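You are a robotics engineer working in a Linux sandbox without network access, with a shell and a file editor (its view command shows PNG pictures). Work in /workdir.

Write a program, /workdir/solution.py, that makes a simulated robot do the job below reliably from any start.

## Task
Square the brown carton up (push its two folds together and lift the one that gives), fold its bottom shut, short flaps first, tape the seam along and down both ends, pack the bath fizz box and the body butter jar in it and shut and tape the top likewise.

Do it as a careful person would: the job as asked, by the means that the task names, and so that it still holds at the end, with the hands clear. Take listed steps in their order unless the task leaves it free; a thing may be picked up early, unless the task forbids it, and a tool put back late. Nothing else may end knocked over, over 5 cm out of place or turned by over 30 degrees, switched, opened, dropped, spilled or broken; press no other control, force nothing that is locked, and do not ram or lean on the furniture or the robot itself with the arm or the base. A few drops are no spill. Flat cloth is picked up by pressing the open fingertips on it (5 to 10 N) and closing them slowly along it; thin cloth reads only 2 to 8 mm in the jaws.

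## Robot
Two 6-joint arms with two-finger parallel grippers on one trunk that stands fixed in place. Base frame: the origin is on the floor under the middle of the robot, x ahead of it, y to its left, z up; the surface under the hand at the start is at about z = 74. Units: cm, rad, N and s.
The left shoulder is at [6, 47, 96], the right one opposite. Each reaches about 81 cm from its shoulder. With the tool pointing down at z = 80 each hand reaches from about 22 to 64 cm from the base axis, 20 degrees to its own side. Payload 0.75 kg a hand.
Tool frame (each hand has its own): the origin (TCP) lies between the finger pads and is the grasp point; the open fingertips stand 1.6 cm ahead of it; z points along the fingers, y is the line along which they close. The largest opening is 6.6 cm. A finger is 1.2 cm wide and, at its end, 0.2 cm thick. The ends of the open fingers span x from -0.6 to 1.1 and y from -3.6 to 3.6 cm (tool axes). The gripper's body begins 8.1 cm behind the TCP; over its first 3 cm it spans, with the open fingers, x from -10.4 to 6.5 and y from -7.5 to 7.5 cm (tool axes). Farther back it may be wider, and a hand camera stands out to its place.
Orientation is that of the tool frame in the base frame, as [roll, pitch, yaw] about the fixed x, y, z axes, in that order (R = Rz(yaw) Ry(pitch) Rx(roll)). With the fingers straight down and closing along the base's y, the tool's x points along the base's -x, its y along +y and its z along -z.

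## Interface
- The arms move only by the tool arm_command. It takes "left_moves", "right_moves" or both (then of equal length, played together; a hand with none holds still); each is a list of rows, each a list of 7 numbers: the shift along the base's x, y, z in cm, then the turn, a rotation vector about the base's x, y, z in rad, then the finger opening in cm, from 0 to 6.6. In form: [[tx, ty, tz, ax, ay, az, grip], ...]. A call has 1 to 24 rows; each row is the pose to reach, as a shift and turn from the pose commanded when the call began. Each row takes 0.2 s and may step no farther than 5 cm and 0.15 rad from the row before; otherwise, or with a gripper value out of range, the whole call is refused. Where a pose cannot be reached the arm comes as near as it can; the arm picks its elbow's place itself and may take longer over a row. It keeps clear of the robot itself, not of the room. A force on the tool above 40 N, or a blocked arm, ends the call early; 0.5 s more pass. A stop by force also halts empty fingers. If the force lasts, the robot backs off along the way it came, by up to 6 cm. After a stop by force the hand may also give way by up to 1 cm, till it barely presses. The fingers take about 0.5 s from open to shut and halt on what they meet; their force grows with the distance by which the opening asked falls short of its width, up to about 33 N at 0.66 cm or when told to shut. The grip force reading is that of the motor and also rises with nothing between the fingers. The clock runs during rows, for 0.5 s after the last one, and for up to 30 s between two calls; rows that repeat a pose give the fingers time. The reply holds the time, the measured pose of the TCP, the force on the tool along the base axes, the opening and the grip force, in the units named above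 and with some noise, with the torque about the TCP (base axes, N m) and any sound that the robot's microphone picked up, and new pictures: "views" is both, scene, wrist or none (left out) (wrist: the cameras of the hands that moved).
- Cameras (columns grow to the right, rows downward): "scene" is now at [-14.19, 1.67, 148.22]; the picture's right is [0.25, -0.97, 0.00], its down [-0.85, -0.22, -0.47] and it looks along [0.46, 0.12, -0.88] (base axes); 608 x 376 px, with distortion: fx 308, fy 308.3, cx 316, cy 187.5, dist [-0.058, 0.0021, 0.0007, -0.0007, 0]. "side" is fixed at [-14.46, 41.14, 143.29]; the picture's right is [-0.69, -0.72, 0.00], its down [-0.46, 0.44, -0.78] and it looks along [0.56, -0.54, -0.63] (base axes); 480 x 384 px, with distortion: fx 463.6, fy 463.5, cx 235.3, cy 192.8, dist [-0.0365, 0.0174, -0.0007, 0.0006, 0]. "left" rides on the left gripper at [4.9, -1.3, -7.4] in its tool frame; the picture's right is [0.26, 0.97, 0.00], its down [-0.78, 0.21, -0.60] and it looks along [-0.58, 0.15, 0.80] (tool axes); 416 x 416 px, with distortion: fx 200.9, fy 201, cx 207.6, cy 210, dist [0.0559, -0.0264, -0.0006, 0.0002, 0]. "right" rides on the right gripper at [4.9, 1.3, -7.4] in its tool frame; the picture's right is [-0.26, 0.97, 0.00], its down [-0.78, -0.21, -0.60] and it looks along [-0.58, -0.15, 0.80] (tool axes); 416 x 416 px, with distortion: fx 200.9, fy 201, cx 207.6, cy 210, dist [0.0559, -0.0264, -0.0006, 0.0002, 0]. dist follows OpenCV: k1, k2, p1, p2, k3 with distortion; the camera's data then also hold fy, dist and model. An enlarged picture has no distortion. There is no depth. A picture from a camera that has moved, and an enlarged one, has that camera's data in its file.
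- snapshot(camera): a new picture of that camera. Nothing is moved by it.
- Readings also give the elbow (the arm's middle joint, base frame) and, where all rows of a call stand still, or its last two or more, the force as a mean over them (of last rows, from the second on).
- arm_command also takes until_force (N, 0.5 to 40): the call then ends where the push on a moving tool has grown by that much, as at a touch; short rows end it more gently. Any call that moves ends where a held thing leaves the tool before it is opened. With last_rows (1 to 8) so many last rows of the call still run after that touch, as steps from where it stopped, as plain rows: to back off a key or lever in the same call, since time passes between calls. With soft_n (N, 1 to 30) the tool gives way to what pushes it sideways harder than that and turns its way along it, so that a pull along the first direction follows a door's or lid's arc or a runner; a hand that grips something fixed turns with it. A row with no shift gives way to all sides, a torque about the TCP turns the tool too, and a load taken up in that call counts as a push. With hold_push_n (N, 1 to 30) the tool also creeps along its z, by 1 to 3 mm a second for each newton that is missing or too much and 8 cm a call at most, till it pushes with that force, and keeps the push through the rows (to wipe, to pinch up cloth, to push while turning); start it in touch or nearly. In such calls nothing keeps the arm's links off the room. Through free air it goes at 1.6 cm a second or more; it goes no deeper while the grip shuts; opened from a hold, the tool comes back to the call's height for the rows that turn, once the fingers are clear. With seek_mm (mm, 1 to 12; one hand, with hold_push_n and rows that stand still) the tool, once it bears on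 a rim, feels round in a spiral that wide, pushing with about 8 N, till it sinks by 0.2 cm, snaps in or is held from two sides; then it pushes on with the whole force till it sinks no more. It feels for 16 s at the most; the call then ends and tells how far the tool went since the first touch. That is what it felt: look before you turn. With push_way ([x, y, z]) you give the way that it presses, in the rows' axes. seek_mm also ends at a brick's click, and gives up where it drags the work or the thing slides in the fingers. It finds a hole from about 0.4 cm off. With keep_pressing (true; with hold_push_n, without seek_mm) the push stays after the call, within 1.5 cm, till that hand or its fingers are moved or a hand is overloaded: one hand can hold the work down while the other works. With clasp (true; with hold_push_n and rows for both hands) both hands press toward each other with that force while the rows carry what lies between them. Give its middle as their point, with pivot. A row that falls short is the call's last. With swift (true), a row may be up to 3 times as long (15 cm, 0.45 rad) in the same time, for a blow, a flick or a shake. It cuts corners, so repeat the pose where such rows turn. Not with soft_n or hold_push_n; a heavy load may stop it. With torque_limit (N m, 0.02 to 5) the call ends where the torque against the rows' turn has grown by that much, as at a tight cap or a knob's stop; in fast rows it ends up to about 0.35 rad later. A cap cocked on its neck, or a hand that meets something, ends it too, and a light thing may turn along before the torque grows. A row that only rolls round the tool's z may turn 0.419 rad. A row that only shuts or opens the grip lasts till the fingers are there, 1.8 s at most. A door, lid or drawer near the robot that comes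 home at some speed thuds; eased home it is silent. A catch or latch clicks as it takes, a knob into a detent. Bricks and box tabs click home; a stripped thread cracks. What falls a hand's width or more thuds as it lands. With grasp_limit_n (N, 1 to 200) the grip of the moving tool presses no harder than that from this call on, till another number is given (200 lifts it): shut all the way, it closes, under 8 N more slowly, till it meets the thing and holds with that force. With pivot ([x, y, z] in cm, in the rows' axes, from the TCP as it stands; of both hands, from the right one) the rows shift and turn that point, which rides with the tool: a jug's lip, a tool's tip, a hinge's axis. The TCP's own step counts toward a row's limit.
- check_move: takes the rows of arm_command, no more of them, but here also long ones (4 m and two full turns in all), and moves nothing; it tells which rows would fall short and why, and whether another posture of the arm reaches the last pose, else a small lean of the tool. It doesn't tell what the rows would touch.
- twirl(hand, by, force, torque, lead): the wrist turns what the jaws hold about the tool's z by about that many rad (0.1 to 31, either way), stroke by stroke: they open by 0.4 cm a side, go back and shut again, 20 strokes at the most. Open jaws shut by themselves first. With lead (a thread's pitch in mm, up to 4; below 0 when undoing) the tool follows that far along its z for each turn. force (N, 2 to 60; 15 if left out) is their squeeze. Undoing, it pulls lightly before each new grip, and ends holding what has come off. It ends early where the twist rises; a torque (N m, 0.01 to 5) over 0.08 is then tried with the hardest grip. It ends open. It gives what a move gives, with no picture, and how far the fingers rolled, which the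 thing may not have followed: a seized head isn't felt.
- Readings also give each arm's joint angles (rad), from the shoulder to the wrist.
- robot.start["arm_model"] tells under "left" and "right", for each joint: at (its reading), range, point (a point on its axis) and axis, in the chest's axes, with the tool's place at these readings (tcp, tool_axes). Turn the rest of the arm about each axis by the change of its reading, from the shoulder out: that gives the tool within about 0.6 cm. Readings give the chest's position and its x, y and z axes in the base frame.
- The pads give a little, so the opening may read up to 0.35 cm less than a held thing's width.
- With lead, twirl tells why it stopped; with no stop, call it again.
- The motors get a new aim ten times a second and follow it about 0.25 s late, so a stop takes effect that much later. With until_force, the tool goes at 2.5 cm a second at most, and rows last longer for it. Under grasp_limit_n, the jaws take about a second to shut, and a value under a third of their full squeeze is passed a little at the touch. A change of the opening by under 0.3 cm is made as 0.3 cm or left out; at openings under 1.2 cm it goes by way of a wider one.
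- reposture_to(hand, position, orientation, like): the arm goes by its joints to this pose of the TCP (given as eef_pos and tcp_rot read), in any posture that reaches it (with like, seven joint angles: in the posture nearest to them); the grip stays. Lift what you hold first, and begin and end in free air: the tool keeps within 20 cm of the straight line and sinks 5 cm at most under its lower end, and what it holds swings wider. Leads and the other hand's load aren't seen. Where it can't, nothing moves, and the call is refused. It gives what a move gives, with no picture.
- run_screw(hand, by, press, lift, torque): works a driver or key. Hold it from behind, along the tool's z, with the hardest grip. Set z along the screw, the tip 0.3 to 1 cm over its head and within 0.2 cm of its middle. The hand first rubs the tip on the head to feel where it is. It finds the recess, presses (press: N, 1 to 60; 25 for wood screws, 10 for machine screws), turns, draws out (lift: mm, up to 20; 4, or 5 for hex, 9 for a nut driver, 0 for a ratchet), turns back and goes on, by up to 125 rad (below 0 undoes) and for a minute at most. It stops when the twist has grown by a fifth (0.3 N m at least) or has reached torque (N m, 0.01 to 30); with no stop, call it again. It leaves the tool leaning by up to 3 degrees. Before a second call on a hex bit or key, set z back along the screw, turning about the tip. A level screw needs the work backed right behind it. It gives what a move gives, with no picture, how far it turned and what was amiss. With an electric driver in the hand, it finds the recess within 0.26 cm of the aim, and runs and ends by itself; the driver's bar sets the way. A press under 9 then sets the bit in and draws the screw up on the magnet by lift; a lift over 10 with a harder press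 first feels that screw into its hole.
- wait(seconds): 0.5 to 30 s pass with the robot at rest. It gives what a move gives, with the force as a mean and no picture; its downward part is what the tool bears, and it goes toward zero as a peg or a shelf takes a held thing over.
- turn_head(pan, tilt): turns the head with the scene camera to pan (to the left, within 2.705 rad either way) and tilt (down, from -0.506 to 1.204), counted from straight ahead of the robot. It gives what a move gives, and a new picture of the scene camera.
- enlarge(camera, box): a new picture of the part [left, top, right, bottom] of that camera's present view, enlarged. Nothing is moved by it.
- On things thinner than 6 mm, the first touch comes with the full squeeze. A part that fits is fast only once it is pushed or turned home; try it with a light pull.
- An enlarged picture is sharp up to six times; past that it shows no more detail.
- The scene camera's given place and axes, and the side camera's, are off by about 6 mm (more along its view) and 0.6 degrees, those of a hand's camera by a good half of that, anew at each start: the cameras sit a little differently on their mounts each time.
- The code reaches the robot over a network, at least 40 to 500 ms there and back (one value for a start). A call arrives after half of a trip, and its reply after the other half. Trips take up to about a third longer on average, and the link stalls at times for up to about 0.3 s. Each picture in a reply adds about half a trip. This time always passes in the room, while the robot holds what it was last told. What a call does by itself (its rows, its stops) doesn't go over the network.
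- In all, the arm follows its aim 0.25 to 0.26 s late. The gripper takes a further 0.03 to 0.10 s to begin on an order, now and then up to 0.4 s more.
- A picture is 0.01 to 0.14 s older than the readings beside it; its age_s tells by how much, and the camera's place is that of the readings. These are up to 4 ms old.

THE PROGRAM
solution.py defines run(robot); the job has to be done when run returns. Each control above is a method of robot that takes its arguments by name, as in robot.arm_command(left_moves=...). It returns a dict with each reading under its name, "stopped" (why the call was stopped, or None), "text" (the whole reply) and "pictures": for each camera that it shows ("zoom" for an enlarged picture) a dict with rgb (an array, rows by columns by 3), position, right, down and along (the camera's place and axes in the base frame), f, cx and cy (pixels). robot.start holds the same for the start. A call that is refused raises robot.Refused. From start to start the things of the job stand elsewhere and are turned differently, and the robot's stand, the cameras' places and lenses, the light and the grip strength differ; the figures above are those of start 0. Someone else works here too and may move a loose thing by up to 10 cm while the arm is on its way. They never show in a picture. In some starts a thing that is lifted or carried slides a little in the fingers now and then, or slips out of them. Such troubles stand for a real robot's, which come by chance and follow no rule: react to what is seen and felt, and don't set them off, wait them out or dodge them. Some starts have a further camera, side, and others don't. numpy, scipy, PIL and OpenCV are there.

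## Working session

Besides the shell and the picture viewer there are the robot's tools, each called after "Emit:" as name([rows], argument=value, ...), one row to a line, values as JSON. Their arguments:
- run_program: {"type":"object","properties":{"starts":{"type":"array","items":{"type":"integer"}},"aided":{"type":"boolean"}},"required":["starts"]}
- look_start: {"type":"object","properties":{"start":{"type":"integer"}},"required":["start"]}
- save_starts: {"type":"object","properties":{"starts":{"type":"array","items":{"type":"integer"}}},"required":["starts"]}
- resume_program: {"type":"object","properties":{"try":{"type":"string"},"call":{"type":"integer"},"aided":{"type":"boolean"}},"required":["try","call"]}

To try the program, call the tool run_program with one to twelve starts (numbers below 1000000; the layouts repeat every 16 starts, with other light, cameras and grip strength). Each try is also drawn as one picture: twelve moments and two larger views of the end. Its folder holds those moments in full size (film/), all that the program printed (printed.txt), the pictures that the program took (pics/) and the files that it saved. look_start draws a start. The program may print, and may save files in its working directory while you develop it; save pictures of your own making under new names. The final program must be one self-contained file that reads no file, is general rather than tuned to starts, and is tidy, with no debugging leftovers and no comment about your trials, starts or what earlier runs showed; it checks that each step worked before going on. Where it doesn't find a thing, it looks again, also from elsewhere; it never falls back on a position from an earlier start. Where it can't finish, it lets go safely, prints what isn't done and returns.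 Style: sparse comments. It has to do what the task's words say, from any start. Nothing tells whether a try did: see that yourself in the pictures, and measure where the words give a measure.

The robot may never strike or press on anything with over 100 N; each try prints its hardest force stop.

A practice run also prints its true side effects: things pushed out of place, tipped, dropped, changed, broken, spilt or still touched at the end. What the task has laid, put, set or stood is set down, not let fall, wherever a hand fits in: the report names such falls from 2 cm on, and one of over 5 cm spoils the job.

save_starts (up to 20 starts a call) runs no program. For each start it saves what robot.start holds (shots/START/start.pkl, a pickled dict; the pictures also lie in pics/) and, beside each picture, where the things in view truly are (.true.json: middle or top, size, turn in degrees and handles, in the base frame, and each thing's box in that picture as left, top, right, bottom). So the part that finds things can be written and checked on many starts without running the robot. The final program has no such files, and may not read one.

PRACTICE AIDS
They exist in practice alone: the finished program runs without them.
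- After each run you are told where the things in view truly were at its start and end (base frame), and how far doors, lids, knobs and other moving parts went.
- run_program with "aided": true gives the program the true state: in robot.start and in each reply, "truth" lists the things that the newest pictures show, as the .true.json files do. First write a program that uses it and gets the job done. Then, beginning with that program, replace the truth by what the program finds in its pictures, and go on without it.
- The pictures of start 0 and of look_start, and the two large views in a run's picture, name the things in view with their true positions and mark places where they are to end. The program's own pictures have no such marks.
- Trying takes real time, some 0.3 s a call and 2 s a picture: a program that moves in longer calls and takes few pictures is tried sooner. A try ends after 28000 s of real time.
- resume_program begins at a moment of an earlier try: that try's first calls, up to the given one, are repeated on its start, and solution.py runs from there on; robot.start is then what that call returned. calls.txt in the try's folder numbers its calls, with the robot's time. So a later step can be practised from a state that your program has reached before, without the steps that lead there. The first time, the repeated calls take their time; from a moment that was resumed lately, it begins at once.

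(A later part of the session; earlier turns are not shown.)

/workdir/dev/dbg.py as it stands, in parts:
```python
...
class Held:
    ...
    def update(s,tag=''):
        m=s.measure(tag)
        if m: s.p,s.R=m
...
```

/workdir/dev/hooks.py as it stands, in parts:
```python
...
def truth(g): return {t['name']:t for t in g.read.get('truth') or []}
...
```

Emit:
run_program(starts=[0,1,6,7,8,12,13,14], aided=true)

```text
start 0: the program ran to its end; ended at 134 s after 76 calls; force stops 3, the hardest at 72 N; side effects: none; picture: runs/046_start0/film.png
truly, at the start (base frame, cm): brown carton middle [34.3, -10.8, 74.2], turned -63.0 degrees; bath fizz box middle [46.1, 22.5, 77.4], turned -85.0 degrees; brown carton inside top [31.0, -12.4, 81.8], turned -63.0 degrees; body butter jar middle [37.0, 22.1, 77.6], turned -88.0 degrees; brown carton back wall middle [41.1, -24.1, 75.1], turned to 178.0 degrees (shut 90.0, open 0.0); brown carton back bottom flap middle [33.9, -27.8, 75.1], turned to 0.0 degrees (shut 90.0, open 0.0); brown carton back top flap middle [48.4, -20.4, 75.1], turned to 0.0 degrees (shut 90.0, open 0.0); brown carton left wall middle [33.0, -8.1, 74.8], turned to 2.0 degrees (shut 90.0, open 0.0); brown carton front bottom flap middle [27.1, -14.4, 74.2], turned to 0.0 degrees (shut 90.0, open 0.0); brown carton left bottom flap middle [26.1, -11.6, 74.8], turned to 0.0 degrees (shut 90.0, open 0.0); order board middle [41.3, 22.3, 74.4], turned -88.0 degrees; brown carton front top flap middle [41.6, -7.1, 74.2], turned to 0.0 degrees (shut 90.0, open 0.0); brown carton left top flap middle [39.9, -4.6, 74.8], turned to 0.0 degrees (shut 90.0, open 0.0); carton leaflet middle [69.3, -14.0, 87.3], turned -85.0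 degrees; red tape gun middle [41.0, -48.0, 76.9], turned 10.0 degrees
truly, at the end (base frame, cm): brown carton middle [30.1, 3.3, 74.2], turned -93.0 degrees; bath fizz box middle [46.1, 22.5, 77.4], turned -85.0 degrees; brown carton inside top [26.4, 3.5, 81.8], turned -93.0 degrees; body butter jar middle [37.0, 22.1, 77.6], turned -88.0 degrees; brown carton left wall middle [30.5, 10.2, 81.0], turned to 60.0 degrees (shut 90.0, open 0.0); brown carton left bottom flap middle [22.8, 10.7, 81.0], turned to 0.0 degrees (shut 90.0, open 0.0); brown carton left top flap middle [38.2, 9.7, 80.9], turned to 1.3 degrees (shut 90.0, open 0.0); brown carton back wall middle [29.6, -4.2, 87.5], turned to 120.0 degrees (shut 90.0, open 0.0); brown carton right wall middle [29.2, -11.1, 80.8], turned to 60.0 degrees (shut 90.0, open 0.0); brown carton back bottom flap middle [21.5, -3.7, 87.4], turned to 1.6 degrees (shut 90.0, open 0.0); brown carton right bottom flap middle [21.5, -10.6, 80.8], turned to 0.4 degrees (shut 90.0, open 0.0); brown carton right top flap middle [36.9, -11.7, 80.7], turned to -2.6 degrees (shut 90.0, open 0.0); brown carton back top flap middle [37.7, -4.7, 86.9], turned to 10.2 degrees (shut 90.0, open 0.0); order board middle [41.3, 22.3, 74.4], turned -88.0 degrees; brown carton front bottom flap middle [22.0, 3.8, 74.2], turned to 1.0 degrees (shut 90.0, open 0.0); red tape gun middle [41.0, -48.0, 76.9], turned 10.0 degrees
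truly, parts that move: brown carton back wall turns from 90 (shut) to 0 (open) degrees: 178 at the start, 45 to 178 on the way, 120 at the end; brown carton back bottom flap turns from 90 (shut) to 0 (open) degrees: 0 at the start, 0 to 2.5 on the way, 1.6 at the end; brown carton back top flap turns from 90 (shut) to 0 (open) degrees: 0 at the start, 0 to 28.2 on the way, 10.2 at the end; brown carton left wall turns from 90 (shut) to 0 (open) degrees: 2 at the start, 2 to 135 on the way, 60 at the end; brown carton front bottom flap turns from 90 (shut) to 0 (open) degrees: 0 at the start, 0 to 1.2 on the way, 1 at the end; brown carton left bottom flap turns from 90 (shut) to 0 (open) degrees: 0 at the start, 0 to 0 on the way, 0 at the end; brown carton front top flap turns from 90 (shut) to 0 (open) degrees: 0 at the start, 0 to 0.8 on the way, 0.7 at the end; brown carton left top flap turns from 90 (shut) to 0 (open) degrees: 0 at the start, 0 to 6.4 on the way, 1.3 at the end

start 1: the program ran to its end; ended at 121 s after 69 calls; force stops 1, the hardest at 40 N; side effects: none; picture: runs/046_start1/film.png
truly, at the start (base frame, cm): brown carton middle [36.9, 3.9, 74.2], turned 2.0 degrees; bath fizz box middle [46.8, 29.2, 77.4], turned -102.0 degrees; brown carton inside top [37.0, 0.2, 81.8], turned 2.0 degrees; body butter jar middle [38.0, 31.6, 77.6], turned -105.0 degrees; brown carton left bottom flap middle [34.1, -3.9, 74.8], turned to 0.0 degrees (shut 90.0, open 0.0); brown carton left wall middle [33.9, 3.8, 74.8], turned to 2.0 degrees (shut 90.0, open 0.0); brown carton front bottom flap middle [37.2, -4.2, 74.2], turned to 0.0 degrees (shut 90.0, open 0.0); order board middle [42.1, 30.5, 74.4], turned -105.0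 degrees; brown carton left top flap middle [33.7, 11.6, 74.8], turned to 0.0 degrees (shut 90.0, open 0.0); brown carton front top flap middle [36.7, 12.0, 74.2], turned to 0.0 degrees (shut 90.0, open 0.0); brown carton back top flap middle [51.6, 12.5, 75.1], turned to 0.0 degrees (shut 90.0, open 0.0); brown carton back bottom flap middle [52.1, -3.7, 75.1], turned to 0.0 degrees (shut 90.0, open 0.0); brown carton back wall middle [51.9, 4.4, 75.1], turned to 178.0 degrees (shut 90.0, open 0.0)
truly, at the end (base frame, cm): brown carton middle [35.4, 1.2, 74.2], turned 2.0 degrees; bath fizz box middle [46.8, 29.2, 77.4], turned -102.0 degrees; brown carton inside top [35.5, -2.5, 81.9], turned 2.0 degrees; body butter jar middle [38.0, 31.6, 77.6], turned -105.0 degrees; brown carton left top flap middle [32.1, 8.9, 74.8], turned to 0.0 degrees (shut 90.0, open 0.0); red tape gun middle [41.0, -38.0, 76.9], turned 10.0 degrees; brown carton front top flap middle [35.1, 9.4, 74.2], turned to 0.0 degrees (shut 90.0, open 0.0); order board middle [42.1, 30.5, 74.4], turned -105.0 degrees; brown carton left wall middle [32.4, 1.1, 74.8], turned to 2.0 degrees (shut 90.0, open 0.0); brown carton left bottom flap middle [32.7, -6.6, 74.8], turned to 0.0 degrees (shut 90.0, open 0.0); brown carton back top flap middle [50.0, 10.0, 75.1], turned to 0.5 degrees (shut 90.0, open 0.0); brown carton front bottom flap middle [35.7, -6.9, 74.2], turned to 0.0 degrees (shut 90.0, open 0.0); brown carton back wall middle [50.4, 1.8, 75.1], turned to 178.0 degrees (shut 90.0, open 0.0)
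truly, parts that move: brown carton left bottom flap turns from 90 (shut) to 0 (open) degrees: 0 at the start, 0 to 0 on the way, 0 at the end; brown carton left wall turns from 90 (shut) to 0 (open) degrees: 2 at the start, 2 to 2 on the way, 2 at the end; brown carton front bottom flap turns from 90 (shut) to 0 (open) degrees: 0 at the start, 0 to 0 on the way, 0 at the end; brown carton left top flap turns from 90 (shut) to 0 (open) degrees: 0 at the start, 0 to 0 on the way, 0 at the end; brown carton front top flap turns from 90 (shut) to 0 (open) degrees: 0 at the start, 0 to 0 on the way, 0 at the end; brown carton back top flap turns from 90 (shut) to 0 (open) degrees: 0 at the start, 0 to 0.6 on the way, 0.5 at the end; brown carton back bottom flap turns from 90 (shut) to 0 (open) degrees: 0 at the start, 0 to 0.6 on the way, 0.5 at the end; brown carton back wall turns from 90 (shut) to 0 (open) degrees: 178 at the start, 178 to 178 on the way, 178 at the end
FAILED in square_up Trouble('the flat carton does not slide into place')

start 6: the program ran to its end; ended at 304 s after 158 calls; force stops 53, the hardest at 56 N; side effects: none; picture: runs/046_start6/film.png
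truly, at the start (base frame, cm): brown carton middle [36.5, -12.6, 74.2], turned -96.0 degrees; bath fizz box middle [35.8, 11.2, 77.4], turned -168.0 degrees; brown carton inside top [32.8, -12.2, 81.8], turned -96.0 degrees; body butter jar middle [34.3, 20.2, 77.6], turned -171.0 degrees; order board middle [35.0, 15.9, 74.4], turned -171.0 degrees; brown carton left bottom flap middle [29.1, -8.8, 74.8], turned to 0.0 degrees (shut 90.0, open 0.0); brown carton front bottom flap middle [28.4, -11.7, 74.2], turned to 0.0 degrees (shut 90.0, open 0.0); brown carton left wall middle [36.8, -9.6, 74.8], turned to 2.0 degrees (shut 90.0, open 0.0); brown carton back bottom flap middle [26.7, -26.6, 75.1], turned to 0.0 degrees (shut 90.0, open 0.0); brown carton back wall middle [34.8, -27.5, 75.1], turned to 178.0 degrees (shut 90.0, open 0.0); brown carton left top flap middle [44.5, -10.5, 74.8], turned to 0.0 degrees (shut 90.0, open 0.0); brown carton front top flap middle [44.6, -13.5, 74.2], turned to 0.0 degrees (shut 90.0, open 0.0); brown carton back top flap middle [42.9, -28.4, 75.1], turned to 0.0 degrees (shut 90.0, open 0.0); carton leaflet middle [69.9, -20.0, 87.3], turned -110.0 degrees
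truly, at the end (base frame, cm): brown carton middle [35.7, -12.8, 74.2], turned -92.0 degrees; bath fizz box middle [35.8, 11.2, 77.4], turned -168.0 degrees; brown carton inside top [32.0, -12.7, 81.8], turned -92.0 degrees; body butter jar middle [34.3, 20.2, 77.6], turned -171.0 degrees; brown carton back bottom flap middle [27.0, -27.5, 75.1], turned to 0.2 degrees (shut 90.0, open 0.0); brown carton back wall middle [35.1, -27.8, 75.1], turned to 178.0 degrees (shut 90.0, open 0.0); order board middle [35.0, 15.9, 74.4], turned -171.0 degrees; brown carton back top flap middle [43.2, -28.2, 75.1], turned to -0.2 degrees (shut 90.0, open 0.0); brown carton front bottom flap middle [27.6, -12.5, 74.2], turned to 0.1 degrees (shut 90.0, open 0.0); brown carton left bottom flap middle [28.1, -9.5, 74.8], turned to 0.3 degrees (shut 90.0, open 0.0); brown carton left wall middle [35.9, -9.8, 74.8], turned to 2.0 degrees (shut 90.0, open 0.0); brown carton front top flap middle [43.9, -13.2, 74.2], turned to 0.2 degrees (shut 90.0, open 0.0); brown carton left top flap middle [43.6, -10.2, 74.8], turned to 0.2 degrees (shut 90.0, open 0.0); red tape gun middle [41.0, -58.0, 76.9], turned 10.0 degrees
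truly, parts that move: brown carton left bottom flap turns from 90 (shut) to 0 (open) degrees: 0 at the start, 0 to 0.4 on the way, 0.3 at the end; brown carton front bottom flap turns from 90 (shut) to 0 (open) degrees: 0 at the start, -0.1 to 0.3 on the way, 0.1 at the end; brown carton left wall turns from 90 (shut) to 0 (open) degrees: 2 at the start, 2 to 2.2 on the way, 2 at the end; brown carton back bottom flap turns from 90 (shut) to 0 (open) degrees: 0 at the start, 0 to 0.6 on the way, 0.2 at the end; brown carton back wall turns from 90 (shut) to 0 (open) degrees: 178 at the start, 177.8 to 178 on the way, 178 at the end; brown carton left top flap turns from 90 (shut) to 0 (open) degrees: 0 at the start, 0 to 0.2 on the way, 0.2 at the end; brown carton front top flap turns from 90 (shut) to 0 (open) degrees: 0 at the start, 0 to 0.3 on the way, 0.2 at the end; brown carton back top flap turns from 90 (shut) to 0 (open) degrees: 0 at the start, -0.2 to 0.4 on the way, -0.2 at the end
FAILED in square_up Trouble('the carton does not open')

start 7: the program ran to its end; ended at 121 s after 69 calls; force stops 3, the hardest at 50 N; side effects: none; picture: runs/046_start7/film.png
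truly, at the start (base frame, cm): brown carton middle [36.2, 8.2, 74.2], turned -105.0 degrees; bath fizz box middle [46.1, 31.9, 77.4], turned -83.0 degrees; brown carton inside top [32.6, 9.1, 81.8], turned -105.0 degrees; body butter jar middle [37.0, 31.3, 77.6], turned -86.0 degrees; brown carton back wall middle [32.4, -6.3, 75.1], turned to 178.0 degrees (shut 90.0, open 0.0); brown carton back top flap middle [40.3, -8.4, 75.1], turned to 0.0 degrees (shut 90.0, open 0.0); brown carton back bottom flap middle [24.5, -4.3, 75.1], turned to 0.0 degrees (shut 90.0, open 0.0); brown carton left wall middle [36.9, 11.1, 74.8], turned to 2.0 degrees (shut 90.0, open 0.0); brown carton front top flap middle [44.0, 6.1, 74.2], turned to 0.0 degrees (shut 90.0, open 0.0); brown carton left top flap middle [44.4, 9.1, 74.8], turned to 0.0 degrees (shut 90.0, open 0.0); brown carton front bottom flap middle [28.3, 10.2, 74.2], turned to 0.0 degrees (shut 90.0, open 0.0); brown carton left bottom flap middle [29.4, 13.0, 74.8], turned to 0.0 degrees (shut 90.0, open 0.0); order board middle [41.3, 31.6, 74.4], turned -86.0 degrees; carton leaflet middle [69.9, 0.7, 87.3], turned -85.0 degrees; red tape gun middle [41.0, -38.0, 76.9], turned 10.0 degrees
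truly, at the end (base frame, cm): brown carton middle [35.1, 15.8, 74.7], turned -94.0 degrees; bath fizz box middle [46.2, 32.0, 77.4], turned -83.0 degrees; brown carton inside top [31.4, 15.7, 82.4], turned -94.0 degrees; body butter jar middle [37.0, 31.3, 77.6], turned -86.0 degrees; brown carton back wall middle [34.2, 2.2, 81.3], turned to 152.6 degrees (shut 90.0, open 0.0); brown carton back top flap middle [42.3, 1.6, 81.3], turned to 0.0 degrees (shut 90.0, open 0.0); brown carton right wall middle [33.9, -1.5, 77.3], turned to 27.4 degrees (shut 90.0, open 0.0); brown carton right top flap middle [41.6, -2.1, 77.3], turned to 0.0 degrees (shut 90.0, open 0.0); brown carton back bottom flap middle [26.1, 2.8, 81.3], turned to 0.1 degrees (shut 90.0, open 0.0); brown carton right bottom flap middle [26.2, -1.0, 77.3], turned to 0.3 degrees (shut 90.0, open 0.0); brown carton front top flap middle [43.2, 15.3, 74.7], turned to 0.0 degrees (shut 90.0, open 0.0); brown carton left wall middle [35.4, 19.6, 78.7], turned to 27.4 degrees (shut 90.0, open 0.0); brown carton left top flap middle [43.1, 19.0, 78.7], turned to 0.3 degrees (shut 90.0, open 0.0); brown carton front bottom flap middle [27.0, 16.4, 74.7], turned to 0.2 degrees (shut 90.0, open 0.0); brown carton left bottom flap middle [27.7, 20.1, 78.7], turned to 0.2 degrees (shut 90.0, open 0.0); red tape gun middle [41.0, -38.0, 76.9], turned 10.0 degrees
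truly, parts that move: brown carton back wall turns from 90 (shut) to 0 (open) degrees: 178 at the start, 81.8 to 178 on the way, 152.6 at the end; brown carton back top flap turns from 90 (shut) to 0 (open) degrees: 0 at the start, 0 to 0 on the way, 0 at the end; brown carton back bottom flap turns from 90 (shut) to 0 (open) degrees: 0 at the start, 0 to 0.1 on the way, 0.1 at the end; brown carton left wall turns from 90 (shut) to 0 (open) degrees: 2 at the start, 2 to 98.2 on the way, 27.4 at the end; brown carton front top flap turns from 90 (shut) to 0 (open) degrees: 0 at the start, 0 to 0.1 on the way, 0 at the end; brown carton left top flap turns from 90 (shut) to 0 (open) degrees: 0 at the start, 0 to 0.3 on the way, 0.3 at the end; brown carton front bottom flap turns from 90 (shut) to 0 (open) degrees: 0 at the start, 0 to 0.2 on the way, 0.2 at the end; brown carton left bottom flap turns from 90 (shut) to 0 (open) degrees: 0 at the start, 0 to 0.2 on the way, 0.2 at the end
FAILED in stand_up AttributeError("'NoneType' object has no attribute 'skew'")

start 8: the program ran to its end; ended at 158 s after 87 calls; force stops 13, the hardest at 45 N; side effects: order carton right is still touched; order carton left is still touched; picture: runs/046_start8/film.png
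truly, at the start (base frame, cm): brown carton middle [37.6, -7.7, 74.2], turned 17.0 degrees; bath fizz box middle [44.8, 20.8, 77.4], turned -92.0 degrees; brown carton inside top [38.6, -11.2, 81.8], turned 17.0 degrees; body butter jar middle [35.8, 21.6, 77.6], turned -95.0 degrees; order board middle [40.0, 21.3, 74.4], turned -95.0 degrees; brown carton back top flap middle [49.6, 4.4, 75.1], turned to 0.0 degrees (shut 90.0, open 0.0); brown carton left bottom flap middle [36.9, -15.9, 74.8], turned to 0.0 degrees (shut 90.0, open 0.0); brown carton front top flap middle [35.2, 0.1, 74.2], turned to 0.0 degrees (shut 90.0, open 0.0); brown carton left wall middle [34.7, -8.5, 74.8], turned to 2.0 degrees (shut 90.0, open 0.0); brown carton left top flap middle [32.5, -1.1, 74.8], turned to 0.0 degrees (shut 90.0, open 0.0); brown carton front bottom flap middle [39.9, -15.4, 74.2], turned to 0.0 degrees (shut 90.0, open 0.0); brown carton back wall middle [51.9, -3.3, 75.1], turned to 178.0 degrees (shut 90.0, open 0.0); brown carton back bottom flap middle [54.3, -11.1, 75.1], turned to 0.0 degrees (shut 90.0, open 0.0); red tape gun middle [41.0, -48.0, 76.9], turned 10.0 degrees
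truly, at the end (base frame, cm): brown carton middle [32.7, -1.4, 80.2], turned -103.0 degrees; bath fizz box middle [44.8, 20.8, 77.4], turned -92.0 degrees; brown carton inside top [30.1, 3.8, 86.5], turned -103.0 degrees; body butter jar middle [35.8, 21.6, 77.6], turned -95.0 degrees; brown carton left wall middle [33.5, 2.3, 79.9], turned to 12.0 degrees (shut 90.0, open 0.0); brown carton back top flap middle [38.4, -12.9, 91.5], turned to 0.4 degrees (shut 90.0, open 0.0); brown carton right top flap middle [37.2, -16.5, 91.7], turned to -0.0 degrees (shut 90.0, open 0.0); brown carton back wall middle [30.5, -11.1, 91.5], turned to 168.0 degrees (shut 90.0, open 0.0); brown carton right wall middle [29.6, -14.7, 91.8], turned to 12.0 degrees (shut 90.0, open 0.0); brown carton left top flap middle [41.1, 0.5, 79.9], turned to 0.2 degrees (shut 90.0, open 0.0); brown carton front top flap middle [40.6, -3.2, 80.2], turned to 0.6 degrees (shut 90.0, open 0.0); brown carton left bottom flap middle [26.0, 4.0, 79.9], turned to 0.0 degrees (shut 90.0, open 0.0); brown carton front bottom flap middle [24.8, 0.5, 80.2], turned to 0.2 degrees (shut 90.0, open 0.0); brown carton right bottom flap middle [22.1, -13.0, 91.7], turned to -0.1 degrees (shut 90.0, open 0.0); brown carton back bottom flap middle [22.5, -9.3, 91.5], turned to 0.5 degrees (shut 90.0, open 0.0); order board middle [40.0, 21.3, 74.4], turned -95.0 degrees
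truly, parts that move: brown carton back top flap turns from 90 (shut) to 0 (open) degrees: 0 at the start, 0 to 0.6 on the way, 0.4 at the end; brown carton left bottom flap turns from 90 (shut) to 0 (open) degrees: 0 at the start, 0 to 0 on the way, 0 at the end; brown carton front top flap turns from 90 (shut) to 0 (open) degrees: 0 at the start, 0 to 1 on the way, 0.6 at the end; brown carton left wall turns from 90 (shut) to 0 (open) degrees: 2 at the start, 2 to 135 on the way, 12 at the end; brown carton left top flap turns from 90 (shut) to 0 (open) degrees: 0 at the start, 0 to 0.5 on the way, 0.2 at the end; brown carton front bottom flap turns from 90 (shut) to 0 (open) degrees: 0 at the start, 0 to 0.3 on the way, 0.2 at the end; brown carton back wall turns from 90 (shut) to 0 (open) degrees: 178 at the start, 45 to 178 on the way, 168 at the end; brown carton back bottom flap turns from 90 (shut) to 0 (open) degrees: 0 at the start, 0 to 0.6 on the way, 0.5 at the end
FAILED in stand_up AttributeError("'NoneType' object has no attribute 'skew'")

start 12: the program ran to its end; ended at 116 s after 69 calls; force stops 0; side effects: none; picture: runs/046_start12/film.png
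truly, at the start (base frame, cm): brown carton middle [34.7, -2.0, 74.2], turned -87.0 degrees; bath fizz box middle [46.5, 24.6, 77.4], turned -86.0 degrees; brown carton inside top [31.0, -2.2, 81.8], turned -87.0 degrees; body butter jar middle [37.4, 24.4, 77.6], turned -89.0 degrees; order board middle [41.7, 24.5, 74.4], turned -89.0 degrees; brown carton left bottom flap middle [26.9, 0.6, 74.8], turned to 0.0 degrees (shut 90.0, open 0.0); brown carton front bottom flap middle [26.6, -2.4, 74.2], turned to 0.0 degrees (shut 90.0, open 0.0); brown carton left wall middle [34.6, 1.0, 74.8], turned to 2.0 degrees (shut 90.0, open 0.0); brown carton back bottom flap middle [27.4, -17.4, 75.1], turned to 0.0 degrees (shut 90.0, open 0.0); brown carton back wall middle [35.6, -16.9, 75.1], turned to 178.0 degrees (shut 90.0, open 0.0); brown carton left top flap middle [42.3, 1.5, 74.8], turned to 0.0 degrees (shut 90.0, open 0.0); brown carton front top flap middle [42.9, -1.5, 74.2], turned to 0.0 degrees (shut 90.0, open 0.0); brown carton back top flap middle [43.7, -16.5, 75.1], turned to 0.0 degrees (shut 90.0, open 0.0)
truly, at the end (base frame, cm): brown carton middle [34.8, -2.0, 74.2], turned -87.0 degrees; bath fizz box middle [46.5, 24.6, 77.4], turned -86.0 degrees; brown carton inside top [31.1, -2.2, 81.8], turned -87.0 degrees; body butter jar middle [37.4, 24.4, 77.6], turned -89.0 degrees; brown carton right bottom flap middle [28.1, -20.4, 74.4], turned to -0.0 degrees (shut 90.0, open 0.0); brown carton back bottom flap middle [27.6, -17.4, 75.1], turned to 0.0 degrees (shut 90.0, open 0.0); brown carton back wall middle [35.7, -16.9, 75.1], turned to 178.0 degrees (shut 90.0, open 0.0); order board middle [41.7, 24.5, 74.4], turned -89.0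 degrees; red tape gun middle [41.0, -43.0, 76.9], turned 10.0 degrees; brown carton left bottom flap middle [26.9, 0.6, 74.8], turned to 0.0 degrees (shut 90.0, open 0.0); brown carton back top flap middle [43.8, -16.5, 75.1], turned to 0.0 degrees (shut 90.0, open 0.0); brown carton left wall middle [34.7, 1.0, 74.8], turned to 2.0 degrees (shut 90.0, open 0.0); brown carton front bottom flap middle [26.7, -2.4, 74.2], turned to 0.1 degrees (shut 90.0, open 0.0); brown carton left top flap middle [42.4, 1.5, 74.8], turned to 0.0 degrees (shut 90.0, open 0.0); brown carton front top flap middle [42.9, -1.5, 74.2], turned to 0.1 degrees (shut 90.0, open 0.0)
truly, parts that move: brown carton left bottom flap turns from 90 (shut) to 0 (open) degrees: 0 at the start, 0 to 0 on the way, 0 at the end; brown carton front bottom flap turns from 90 (shut) to 0 (open) degrees: 0 at the start, 0 to 0.1 on the way, 0.1 at the end; brown carton left wall turns from 90 (shut) to 0 (open) degrees: 2 at the start, 2 to 2 on the way, 2 at the end; brown carton back bottom flap turns from 90 (shut) to 0 (open) degrees: 0 at the start, 0 to 0 on the way, 0 at the end; brown carton back wall turns from 90 (shut) to 0 (open) degrees: 178 at the start, 178 to 178 on the way, 178 at the end; brown carton left top flap turns from 90 (shut) to 0 (open) degrees: 0 at the start, 0 to 0 on the way, 0 at the end; brown carton front top flap turns from 90 (shut) to 0 (open) degrees: 0 at the start, 0 to 0.1 on the way, 0.1 at the end; brown carton back top flap turns from 90 (shut) to 0 (open) degrees: 0 at the start, 0 to 0 on the way, 0 at the end
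FAILED in square_up Trouble('the flat carton does not slide into place')

start 13: the program ran to its end; ended at 141 s after 80 calls; force stops 0; side effects: none; picture: runs/046_start13/film.png
truly, at the start (base frame, cm): brown carton middle [32.7, -9.8, 74.2], turned -60.0 degrees; bath fizz box middle [43.3, 35.2, 77.4], turned -11.0 degrees; brown carton inside top [29.5, -11.7, 81.8], turned -60.0 degrees; body butter jar middle [41.1, 26.4, 77.6], turned -14.0 degrees; brown carton left wall middle [31.1, -7.2, 74.8], turned to 2.0 degrees (shut 90.0, open 0.0); brown carton left bottom flap middle [24.5, -11.1, 74.8], turned to 0.0 degrees (shut 90.0, open 0.0); brown carton front bottom flap middle [25.6, -13.9, 74.2], turned to 0.0 degrees (shut 90.0, open 0.0); brown carton left top flap middle [37.8, -3.3, 74.8], turned to 0.0 degrees (shut 90.0, open 0.0); brown carton front top flap middle [39.7, -5.7, 74.2], turned to 0.0 degrees (shut 90.0, open 0.0); order board middle [42.1, 30.5, 74.4], turned -14.0 degrees; brown carton back wall middle [40.2, -22.7, 75.1], turned to 178.0 degrees (shut 90.0, open 0.0); brown carton back bottom flap middle [33.2, -26.9, 75.1], turned to 0.0 degrees (shut 90.0, open 0.0); brown carton back top flap middle [47.3, -18.6, 75.1], turned to 0.0 degrees (shut 90.0, open 0.0); red tape gun middle [41.3, -44.6, 76.9], turned 10.0 degrees
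truly, at the end (base frame, cm): brown carton middle [30.7, 1.2, 84.9], turned 111.0 degrees; bath fizz box middle [43.3, 35.2, 77.4], turned -11.0 degrees; brown carton inside top [30.0, -7.3, 84.6], turned 111.0 degrees; body butter jar middle [41.1, 26.4, 77.6], turned -14.0 degrees; brown carton left bottom flap middle [26.4, -9.0, 95.5], turned to 0.0 degrees (shut 90.0, open 0.0); brown carton back bottom flap middle [28.6, -16.0, 84.9], turned to 0.1 degrees (shut 90.0, open 0.0); brown carton left wall middle [33.6, -6.2, 95.5], turned to 91.7 degrees (shut 90.0, open 0.0); brown carton left top flap middle [40.8, -3.5, 95.5], turned to 0.0 degrees (shut 90.0, open 0.0); brown carton back wall middle [36.2, -13.1, 84.9], turned to 88.3 degrees (shut 90.0, open 0.0); brown carton front top flap middle [38.3, 4.1, 84.9], turned to 0.0 degrees (shut 90.0, open 0.0); brown carton front bottom flap middle [23.1, -1.7, 84.9], turned to 0.0 degrees (shut 90.0, open 0.0); brown carton back top flap middle [43.8, -10.2, 84.9], turned to 0.0 degrees (shut 90.0, open 0.0); red tape gun middle [41.3, -44.6, 76.9], turned 10.0 degrees; order board middle [42.1, 30.5, 74.4], turned -14.0 degrees; brown carton right bottom flap middle [26.1, -8.4, 74.2], turned to 0.4 degrees (shut 90.0, open 0.0); brown carton right wall middle [33.4, -5.7, 74.2], turned to 91.7 degrees (shut 90.0, open 0.0)
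truly, parts that move: brown carton left wall turns from 90 (shut) to 0 (open) degrees: 2 at the start, 2 to 135 on the way, 91.7 at the end; brown carton left bottom flap turns from 90 (shut) to 0 (open) degrees: 0 at the start, 0 to 0 on the way, 0 at the end; brown carton front bottom flap turns from 90 (shut) to 0 (open) degrees: 0 at the start, 0 to 0 on the way, 0 at the end; brown carton left top flap turns from 90 (shut) to 0 (open) degrees: 0 at the start, 0 to 0 on the way, 0 at the end; brown carton front top flap turns from 90 (shut) to 0 (open) degrees: 0 at the start, 0 to 0 on the way, 0 at the end; brown carton back wall turns from 90 (shut) to 0 (open) degrees: 178 at the start, 45 to 178 on the way, 88.3 at the end; brown carton back bottom flap turns from 90 (shut) to 0 (open) degrees: 0 at the start, 0 to 0.1 on the way, 0.1 at the end; brown carton back top flap turns from 90 (shut) to 0 (open) degrees: 0 at the start, 0 to 0 on the way, 0 at the end

start 14: the program ran to its end; ended at 73 s after 41 calls; force stops 0; side effects: none; picture: runs/046_start14/film.png
truly, at the start (base frame, cm): brown carton middle [34.1, -15.3, 74.2], turned -90.0 degrees; bath fizz box middle [39.2, 14.0, 77.4], turned 94.0 degrees; brown carton inside top [30.4, -15.3, 81.8], turned -90.0 degrees; body butter jar middle [48.3, 14.2, 77.6], turned 91.0 degrees; brown carton left wall middle [34.1, -12.3, 74.8], turned to 2.0 degrees (shut 90.0, open 0.0); brown carton left bottom flap middle [26.3, -12.3, 74.8], turned to 0.0 degrees (shut 90.0, open 0.0); brown carton front bottom flap middle [25.9, -15.3, 74.2], turned to 0.0 degrees (shut 90.0, open 0.0); brown carton back wall middle [34.1, -30.3, 75.1], turned to 178.0 degrees (shut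 90.0, open 0.0); brown carton back bottom flap middle [25.9, -30.3, 75.1], turned to 0.0 degrees (shut 90.0, open 0.0); brown carton left top flap middle [41.8, -12.3, 74.8], turned to 0.0 degrees (shut 90.0, open 0.0); brown carton front top flap middle [42.2, -15.3, 74.2], turned to 0.0 degrees (shut 90.0, open 0.0); order board middle [44.0, 14.1, 74.4], turned 91.0 degrees; brown carton right bottom flap middle [26.3, -33.3, 74.4], turned to -0.0 degrees (shut 90.0, open 0.0); brown carton right wall middle [34.1, -33.4, 74.4], turned to 2.0 degrees (shut 90.0, open 0.0); brown carton back top flap middle [42.2, -30.3, 75.1], turned to 0.0 degrees (shut 90.0, open 0.0); brown carton right top flap middle [41.8, -33.3, 74.4], turned to -0.0 degrees (shut 90.0, open 0.0)
truly, at the end (base frame, cm): brown carton middle [34.5, -15.0, 84.8], turned -89.0 degrees; bath fizz box middle [39.2, 14.0, 77.4], turned 94.0 degrees; brown carton inside top [30.9, -22.7, 84.9], turned -89.0 degrees; body butter jar middle [48.3, 14.2, 77.6], turned 91.0 degrees; brown carton left bottom flap middle [26.9, -22.8, 95.5], turned to 0.0 degrees (shut 90.0, open 0.0); brown carton left wall middle [34.6, -22.7, 95.5], turned to 90.0 degrees (shut 90.0, open 0.0); brown carton front bottom flap middle [26.3, -15.2, 84.8], turned to -0.0 degrees (shut 90.0, open 0.0); brown carton left top flap middle [42.4, -22.5, 95.5], turned to 0.0 degrees (shut 90.0, open 0.0); brown carton front top flap middle [42.6, -14.8, 84.8], turned to -0.0 degrees (shut 90.0, open 0.0); brown carton back bottom flap middle [26.6, -30.5, 84.9], turned to 0.0 degrees (shut 90.0, open 0.0); brown carton back wall middle [34.8, -30.4, 84.9], turned to 90.0 degrees (shut 90.0, open 0.0); brown carton back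 top flap middle [42.9, -30.2, 84.9], turned to 0.0 degrees (shut 90.0, open 0.0); brown carton right wall middle [34.6, -22.7, 74.2], turned to 90.0 degrees (shut 90.0, open 0.0); brown carton right bottom flap middle [26.9, -22.8, 74.2], turned to -0.0 degrees (shut 90.0, open 0.0); brown carton right top flap middle [42.4, -22.5, 74.2], turned to -0.0 degrees (shut 90.0, open 0.0); order board middle [44.0, 14.1, 74.4], turned 91.0 degrees
truly, parts that move: brown carton left wall turns from 90 (shut) to 0 (open) degrees: 2 at the start, 2 to 135 on the way, 90 at the end; brown carton left bottom flap turns from 90 (shut) to 0 (open) degrees: 0 at the start, 0 to 0 on the way, 0 at the end; brown carton front bottom flap turns from 90 (shut) to 0 (open) degrees: 0 at the start, 0 to 0 on the way, -0 at the end; brown carton back wall turns from 90 (shut) to 0 (open) degrees: 178 at the start, 45 to 178 on the way, 90 at the end; brown carton back bottom flap turns from 90 (shut) to 0 (open) degrees: 0 at the start, 0 to 0 on the way, 0 at the end; brown carton left top flap turns from 90 (shut) to 0 (open) degrees: 0 at the start, 0 to 0 on the way, 0 at the end; brown carton front top flap turns from 90 (shut) to 0 (open) degrees: 0 at the start, 0 to 0 on the way, -0 at the end; brown carton right bottom flap turns from 90 (shut) to 0 (open) degrees: -0 at the start, -0 to -0 on the way, -0 at the end
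FAILED in stand_up Trouble('the right hand cannot reach [ 34. -39. 100.]')
```

```bash
cd /workdir && for s in 12 1; do echo "--- $s"; grep "^drag" runs/046_start$s/log.txt | head -7 | cut -c1-170; done; echo "--- 6"; grep "^open_up\|^drag" runs/046_start6/log.txt | head -22 | cut -c1-200
```

```text
--- 12
drag:9 t=27 c=35.2,-9.5,74.6 y3 th=2 e1z=0.00 | l 34.7,3.2,86.2 e=-0.1,-0.3,0.2 F=-4,5,2 | r 35.5,-22.4,85.9 e=-0.1,0.0,-0.1 F=2,1,5 
drag:10 t=29 c=35.2,-9.5,74.6 y3 th=2 e1z=0.00 | l 34.6,3.3,77.2 e=-0.2,-0.3,-0.3 F=1,-3,5 | r 35.4,-22.3,77.4 e=-0.1,0.1,-0.1 F=3,2,5 
drag:11 t=30 c=35.2,-9.4,74.6 y3 th=2 e1z=0.00 | l 34.8,3.1,75.3 e=-0.0,-0.4,1.0 F=-8,13,20 | r 35.6,-22.2,75.4 e=0.1,0.3,1.1 F=-16,-14,33 
drag:12 t=33 c=35.3,-9.4,74.6 y3 th=2 e1z=0.00 | l 34.7,0.7,76.0 e=0.3,-0.4,1.7 F=-9,11,4 | r 34.1,-24.5,75.8 e=0.4,0.3,1.5 F=9,5,-7 
drag:13 t=34 c=35.3,-9.4,74.6 y3 th=2 e1z=0.00 | l 34.5,0.8,78.7 e=0.1,-0.3,1.7 F=-1,2,-7 | r 33.8,-24.8,78.6 e=0.1,0.0,1.5 F=4,3,-8 
drag:14 t=36 c=35.3,-9.4,74.6 y3 th=2 e1z=0.00 | l 34.5,0.5,87.8 e=0.1,-0.6,1.8 F=-1,1,-7 | r 34.1,-24.7,87.4 e=0.4,0.1,1.4 F=-1,1,-8 
drag:15 t=39 c=35.3,-9.4,74.6 y3 th=2 e1z=0.00 | l 28.1,19.6,107.5 e=0.1,-0.4,2.1 F=8,-10,4 | r 28.2,-28.5,107.4 e=0.2,-0.1,1.9 F=-0,-0,-7 
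--- 1
drag:9 t=28 c=44.4,4.1,74.6 y92 th=2 e1z=0.00 | l 44.6,12.7,85.9 e=0.2,0.0,-0.1 F=-11,7,1 | r 44.3,-4.3,85.7 e=-0.1,0.0,-0.3 F=-12,-11,2 
drag:10 t=30 c=44.4,4.1,74.6 y92 th=2 e1z=0.00 | l 44.4,12.8,77.4 e=0.0,0.1,-0.1 F=2,-2,4 | r 44.2,-4.4,77.1 e=-0.2,-0.0,-0.4 F=3,3,5 
drag:11 t=32 c=44.4,4.2,74.6 y92 th=2 e1z=0.00 | l 44.8,12.5,75.9 e=0.4,-0.1,1.6 F=-17,13,25 | r 44.5,-4.0,75.8 e=0.1,0.4,1.5 F=-15,-16,23 
drag:12 t=33 c=44.3,3.7,74.7 y92 th=2 e1z=0.00 | l 45.0,12.1,76.0 e=-0.0,-0.0,-0.0 F=5,-5,1 o=1.0 | r 44.8,-4.1,76.4 e=0.0,0.0,0.0 F=-11,-11,3  STOP row 3 (left hand): th
drag:13 t=36 c=43.0,2.0,74.7 y92 th=2 e1z=0.00 | l 38.1,4.7,76.4 e=-0.4,0.5,-0.6 F=-10,11,3 | r 38.4,-12.5,76.6 e=-0.1,0.2,-0.4 F=11,9,-5 
drag:14 t=37 c=43.0,2.0,74.7 y92 th=2 e1z=0.00 | l 37.9,4.6,85.5 e=-0.5,0.3,-0.5 F=-0,1,-7 | r 38.5,-12.7,85.7 e=-0.0,0.1,-0.3 F=-3,-2,-7 
drag:15 t=40 c=43.0,2.0,74.7 y92 th=2 e1z=0.00 | l 27.7,20.5,105.4 e=-0.3,0.6,-0.0 F=9,-9,4 | r 27.5,-28.6,105.4 e=-0.5,-0.2,-0.0 F=7,6,4 
--- 6
drag:9 t=24 c=35.6,-20.1,74.6 y-6 th=2 e1z=0.00 | l 36.2,-7.0,85.7 e=-0.1,0.0,-0.3 F=-10,16,-0 | r 34.9,-33.1,86.0 e=-0.0,-0.0,0.0 F=3,-0,6 
drag:10 t=26 c=35.6,-20.1,74.6 y-6 th=2 e1z=0.00 | l 36.0,-7.0,76.9 e=-0.3,0.0,-0.6 F=2,-4,4 | r 34.9,-33.0,77.5 e=-0.0,0.1,-0.0 F=5,1,6 
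drag:11 t=27 c=35.8,-20.3,74.8 y-7 th=2 e1z=-0.03 | l 36.6,-7.5,76.2 e=-0.0,0.0,-0.1 F=9,-14,2 | r 35.0,-33.0,75.3 e=-0.0,0.0,0.0 F=-1,1,2  STOP row 4 (right hand): the force on the tool passed its li
drag:12 t=29 c=35.4,-22.0,74.6 y-1 th=2 e1z=0.00 | l 35.0,-9.2,75.7 e=1.6,0.2,1.4 F=-5,19,17 | r 35.7,-34.9,75.6 e=0.9,0.5,1.2 F=8,8,11 
drag:13 t=30 c=34.3,-22.2,74.6 y0 th=2 e1z=0.00 | l 33.0,-9.1,76.3 e=-0.3,0.3,-0.7 F=2,-4,-6 | r 34.5,-35.6,76.9 e=-0.2,-0.1,-0.1 F=6,2,-8 
drag:14 t=32 c=34.3,-22.2,74.6 y0 th=2 e1z=0.00 | l 33.1,-9.1,85.7 e=-0.2,0.4,-0.3 F=-0,2,-6 | r 34.6,-35.8,86.1 e=-0.1,-0.3,0.1 F=-2,-0,-9 
drag:15 t=35 c=34.3,-22.2,74.6 y0 th=2 e1z=0.00 | l 27.8,20.4,105.7 e=-0.2,0.5,0.2 F=7,-9,3 | r 27.6,-28.8,105.6 e=-0.4,-0.3,0.1 F=1,-0,-8 
open_up:9 t=39 c=34.3,-22.2,74.6 y0 th=2 e1z=0.00 | l 34.0,-2.0,85.1 e=-0.2,0.2,-0.9 F=-8,13,2 | r 34.2,-42.3,85.9 e=-0.2,-0.1,-0.1 F=3,0,4 
open_up:10 t=40 c=34.3,-22.2,74.6 y0 th=2 e1z=0.00 | l 33.7,-1.8,75.1 e=-0.5,0.4,-0.9 F=3,-3,3 | r 34.3,-42.3,76.0 e=-0.1,-0.1,-0.0 F=5,-3,5 
open_up:11 t=41 c=34.3,-22.2,74.6 y0 th=2 e1z=0.00 | l 34.6,-2.3,76.7 e=0.4,-0.0,0.6 F=5,-8,-5 | r 34.4,-42.1,75.9 e=0.0,0.1,-0.1 F=-9,-1,5 
open_up:12 t=43 c=34.3,-22.2,74.6 y0 th=2 e1z=0.00 | l 34.7,-2.5,74.9 e=-0.0,0.0,-0.0 F=4,-5,-1 | r 34.5,-42.1,74.3 e=0.0,-0.0,0.0 F=-1,-2,5  STOP row 7 (right hand): the force on the tool passed its 
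open_up:14 t=45 c=34.3,-22.2,74.6 y0 th=2 e1z=0.00 | l 34.1,-3.0,74.8 e=-0.1,0.4,-0.1 F=-10,19,10 | r 34.3,-41.0,74.4 e=-0.1,0.0,-0.3 F=5,-1,5 
open_up:16 t=46 c=34.4,-22.3,74.7 y-1 th=2 e1z=0.00 | l 34.8,-3.4,74.8 e=-0.1,-0.0,0.1 F=6,-8,0 | r 34.4,-41.0,74.3 e=-0.0,0.0,0.0 F=-2,1,-1  STOP row 3 (left hand): the force on the tool passed its l
open_up:16 t=48 c=34.4,-22.4,74.7 y-1 th=2 e1z=0.00 | l 34.8,-3.4,74.8 e=-0.0,-0.0,-0.0 F=6,-8,5 | r 34.5,-41.0,74.3 e=-0.0,0.0,0.0 F=-3,1,1  STOP row 4 (left hand): the force on the tool passed its l
open_up:16 t=49 c=34.5,-22.4,74.7 y-1 th=2 e1z=0.00 | l 34.9,-3.5,74.8 e=-0.0,-0.0,0.0 F=4,-4,4 | r 34.5,-41.0,74.3 e=-0.0,0.0,0.0 F=-2,-0,-0  STOP row 4 (left hand): the force on the tool passed its 
open_up:16 t=50 c=34.5,-22.4,74.7 y-1 th=2 e1z=0.00 | l 34.9,-3.5,74.8 e=-0.0,-0.0,0.0 F=4,-5,3 | r 34.5,-41.0,74.3 e=-0.0,0.0,0.0 F=-2,-0,0  STOP row 4 (left hand): the force on the tool passed its l
open_up:16 t=52 c=34.5,-22.4,74.7 y-1 th=2 e1z=0.00 | l 34.9,-3.6,74.8 e=-0.0,0.0,0.0 F=6,-10,4 | r 34.5,-41.1,74.3 e=0.0,0.0,0.0 F=4,-1,-2  STOP row 4 (left hand): the force on the tool passed its li
open_up:16 t=53 c=34.6,-22.5,74.7 y-1 th=2 e1z=0.00 | l 34.9,-3.6,74.8 e=-0.1,0.0,-0.1 F=7,-9,4 | r 34.6,-41.1,74.3 e=-0.0,0.0,0.0 F=-2,0,-1  STOP row 4 (left hand): the force on the tool passed its l
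open_up:16 t=54 c=34.6,-22.5,74.7 y-1 th=2 e1z=0.00 | l 35.0,-3.6,74.8 e=0.0,0.0,0.0 F=6,-8,4 | r 34.5,-41.1,74.3 e=-0.0,-0.0,0.0 F=-1,-0,-2  STOP row 4 (left hand): the force on the tool passed its l
open_up:16 t=56 c=34.6,-22.6,74.7 y-1 th=2 e1z=0.00 | l 35.1,-3.7,74.8 e=-0.0,-0.0,-0.0 F=7,-8,3 | r 34.6,-41.2,74.3 e=-0.0,0.0,-0.0 F=-2,0,-2  STOP row 4 (left hand): the force on the tool passed its
open_up:16 t=57 c=34.7,-22.6,74.7 y-1 th=2 e1z=0.00 | l 35.1,-3.7,74.8 e=0.0,-0.0,-0.0 F=6,-9,3 | r 34.6,-41.2,74.3 e=-0.0,0.0,-0.0 F=-2,0,-0  STOP row 4 (left hand): the force on the tool passed its 
open_up:19 t=58 c=34.7,-22.6,74.8 y-2 th=2 e1z=0.01 | l 35.1,-3.7,74.8 e=-0.0,-0.0,-0.0 F=0,-1,4 | r 34.7,-41.2,74.4 e=0.1,0.0,0.0 F=-4,0,1  STOP row 4 (left hand): the force on the tool passed its li
```

```bash
cd /workdir && python3 - <<'EOF'
import json
for s in (12,):
    for l in open(f'runs/046_start{s}/truth.jsonl'):
        d=json.loads(l)
        if d['tag'] in('drag:11','drag:12'):
            print(d['tag'],{k:v for k,v in d['r'].items() if 'joint' not in k and 'chest' not in k and 'elbow' not in k and 'torque' not in k})
        if d['tag']=='drag:12': break
EOF
sed -n 15,26p runs/046_start12/calls.txt | cut -c1-200; grep -h STOP runs/046_start6/log.txt | head -1; python3 - <<'EOF'
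import json,collections
c=collections.Counter()
import glob
for f in glob.glob('/workdir/runs/04*/truth.jsonl'):
    for l in open(f):
        d=json.loads(l); c.update(d['r'].keys())
        if d['r'].get('stopped'): c[d['r']['stopped'][20:]]+=1
print(c)
EOF
```

```text
drag:11 {'stopped': None, 'clock': 30.3, 'left_eef_pos': [34.8, 3.71, 76.77], 'left_tcp_rot': [3.14, 0.394, 1.572], 'left_force': [-8.3, 12.7, 19.9], 'left_opening': 0.0, 'left_gripper_force': 19.0, 'right_eef_pos': [35.62, -22.78, 76.85], 'right_tcp_rot': [-3.137, 0.398, -1.567], 'right_force': [-15.7, -14.4, 32.6], 'right_opening': 0.0, 'right_gripper_force': 19.5, 'head pan, tilt': [0.002, 0.85]}
drag:12 {'stopped': None, 'clock': 32.7, 'left_eef_pos': [34.63, 1.33, 77.5], 'left_tcp_rot': [3.129, 0.399, 1.571], 'left_force': [-9.0, 11.1, 3.7], 'left_opening': 0.0, 'left_gripper_force': 19.1, 'right_eef_pos': [34.05, -25.18, 77.27], 'right_tcp_rot': [-3.128, 0.407, -1.571], 'right_force': [8.9, 5.1, -6.9], 'right_opening': 0.0, 'right_gripper_force': 0.1, 'head pan, tilt': [0.002, 0.85]}
15 22.9 s wait
16 23.2 s snapshot
17 23.6 s enlarge
18 27.1 s arm_command
19 28.7 s arm_command
20 30.3 s arm_command
21 32.7 s arm_command
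22 34.1 s arm_command
23 35.5 s arm_command
24 38.8 s arm_command
25 39.1 s snapshot
26 39.4 s enlarge
drag:11 t=27 c=35.8,-20.3,74.8 y-7 th=2 e1z=-0.03 | l 36.6,-7.5,76.2 e=-0.0,0.0,-0.1 F=9,-14,2 | r 35.0,-33.0,75.3 e=-0.0,0.0,0.0 F=-1,1,2  STOP row 4 (right hand): the force on the tool passed its limit at 42 N (the reading
Counter({'stopped': 576, 'clock': 576, 'left_eef_pos': 576, 'left_tcp_rot': 576, 'left_force': 576, 'left_ft_torque': 576, 'left_opening': 576, 'left_gripper_force': 576, 'left_joint angles': 576, 'left_elbow': 576, 'right_eef_pos': 576, 'right_tcp_rot': 576, 'right_force': 576, 'right_ft_torque': 576, 'right_opening': 576, 'right_gripper_force': 576, 'right_joint angles': 576, 'right_elbow': 576, 'chest position': 576, 'chest axes': 576, 'head pan, tilt': 576, "left joints allow a turn about the tool's z of": 515, "right joints allow a turn about the tool's z of": 509, 'stops so far': 256, 'text': 137, 'ft hand): the force on the tool passed its limit at 40 N (the readings are from after the stop); the commanded pose is now the measured one': 56, 'stopped in row 4 (left hand)': 37, 'left_mean force': 12, 'right_mean force': 12, 'stopped in row 10 (left hand)': 10, 'stopped in row 3 (left hand)': 7, 'stopped in row 7 (left hand)': 7, 'eft hand): the arm was blocked (hand on something outside); the commanded pose is now the measured one': 6, 'ft hand): the arm was blocked (hand on something outside); the commanded pose is now the measured one': 5, 'eft hand): the force on the tool passed its limit at 40 N (the readings are from after the stop); the commanded pose is now the measured one': 5, 'stopped in row 9 (left hand)': 5, 'stopped in row 4 (right hand)': 4, 'stopped in row 7 (right hand)': 4, 'right hand out of reach, approached as far as the arm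 can': 3, 'heard': 3, 'ght hand): the force on the tool passed its limit at 50 N (the readings are from after the stop); the commanded pose is now the measured one': 2, 'stopped in row 5 (left hand)': 2, 'ght hand): the force on the tool passed its limit at 45 N (the readings are from after the stop); the commanded pose is now the measured one': 2, 'stopped in row 5 (right hand)': 2, 'ght hand): the force on the tool passed its limit at 40 N (the readings are from after the stop); the commanded pose is now the measured one': 2, 'stopped in row 8 (left hand)': 2, 'ght hand): the force on the tool passed its limit at 42 N (the readings are from after the stop); the commanded pose is now the measured one': 1, 'ght hand): the force on the tool passed its limit at 51 N (the readings are from after the stop); the commanded pose is now the measured one': 1, 'stopped in row 11 (left hand)': 1, 'ght hand): the force on the tool passed its limit at 56 N (the readings are from after the stop); the commanded pose is now the measured one': 1, 'ght hand): the force on the tool passed its limit at 72 N (the readings are from after the stop); the commanded pose is now the measured one': 1, 'ght hand): the force on the tool passed its limit at 43 N (the readings are from after the stop); the commanded pose is now the measured one': 1, 'stopped in row 2 (left hand)': 1, 'stopped in row 6 (right hand)': 1, 'stopped in row 11 (right hand)': 1, 'ight hand): the force on the tool passed its limit at 40 N (the readings are from after the stop); the commanded pose is now the measured one': 1})
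```

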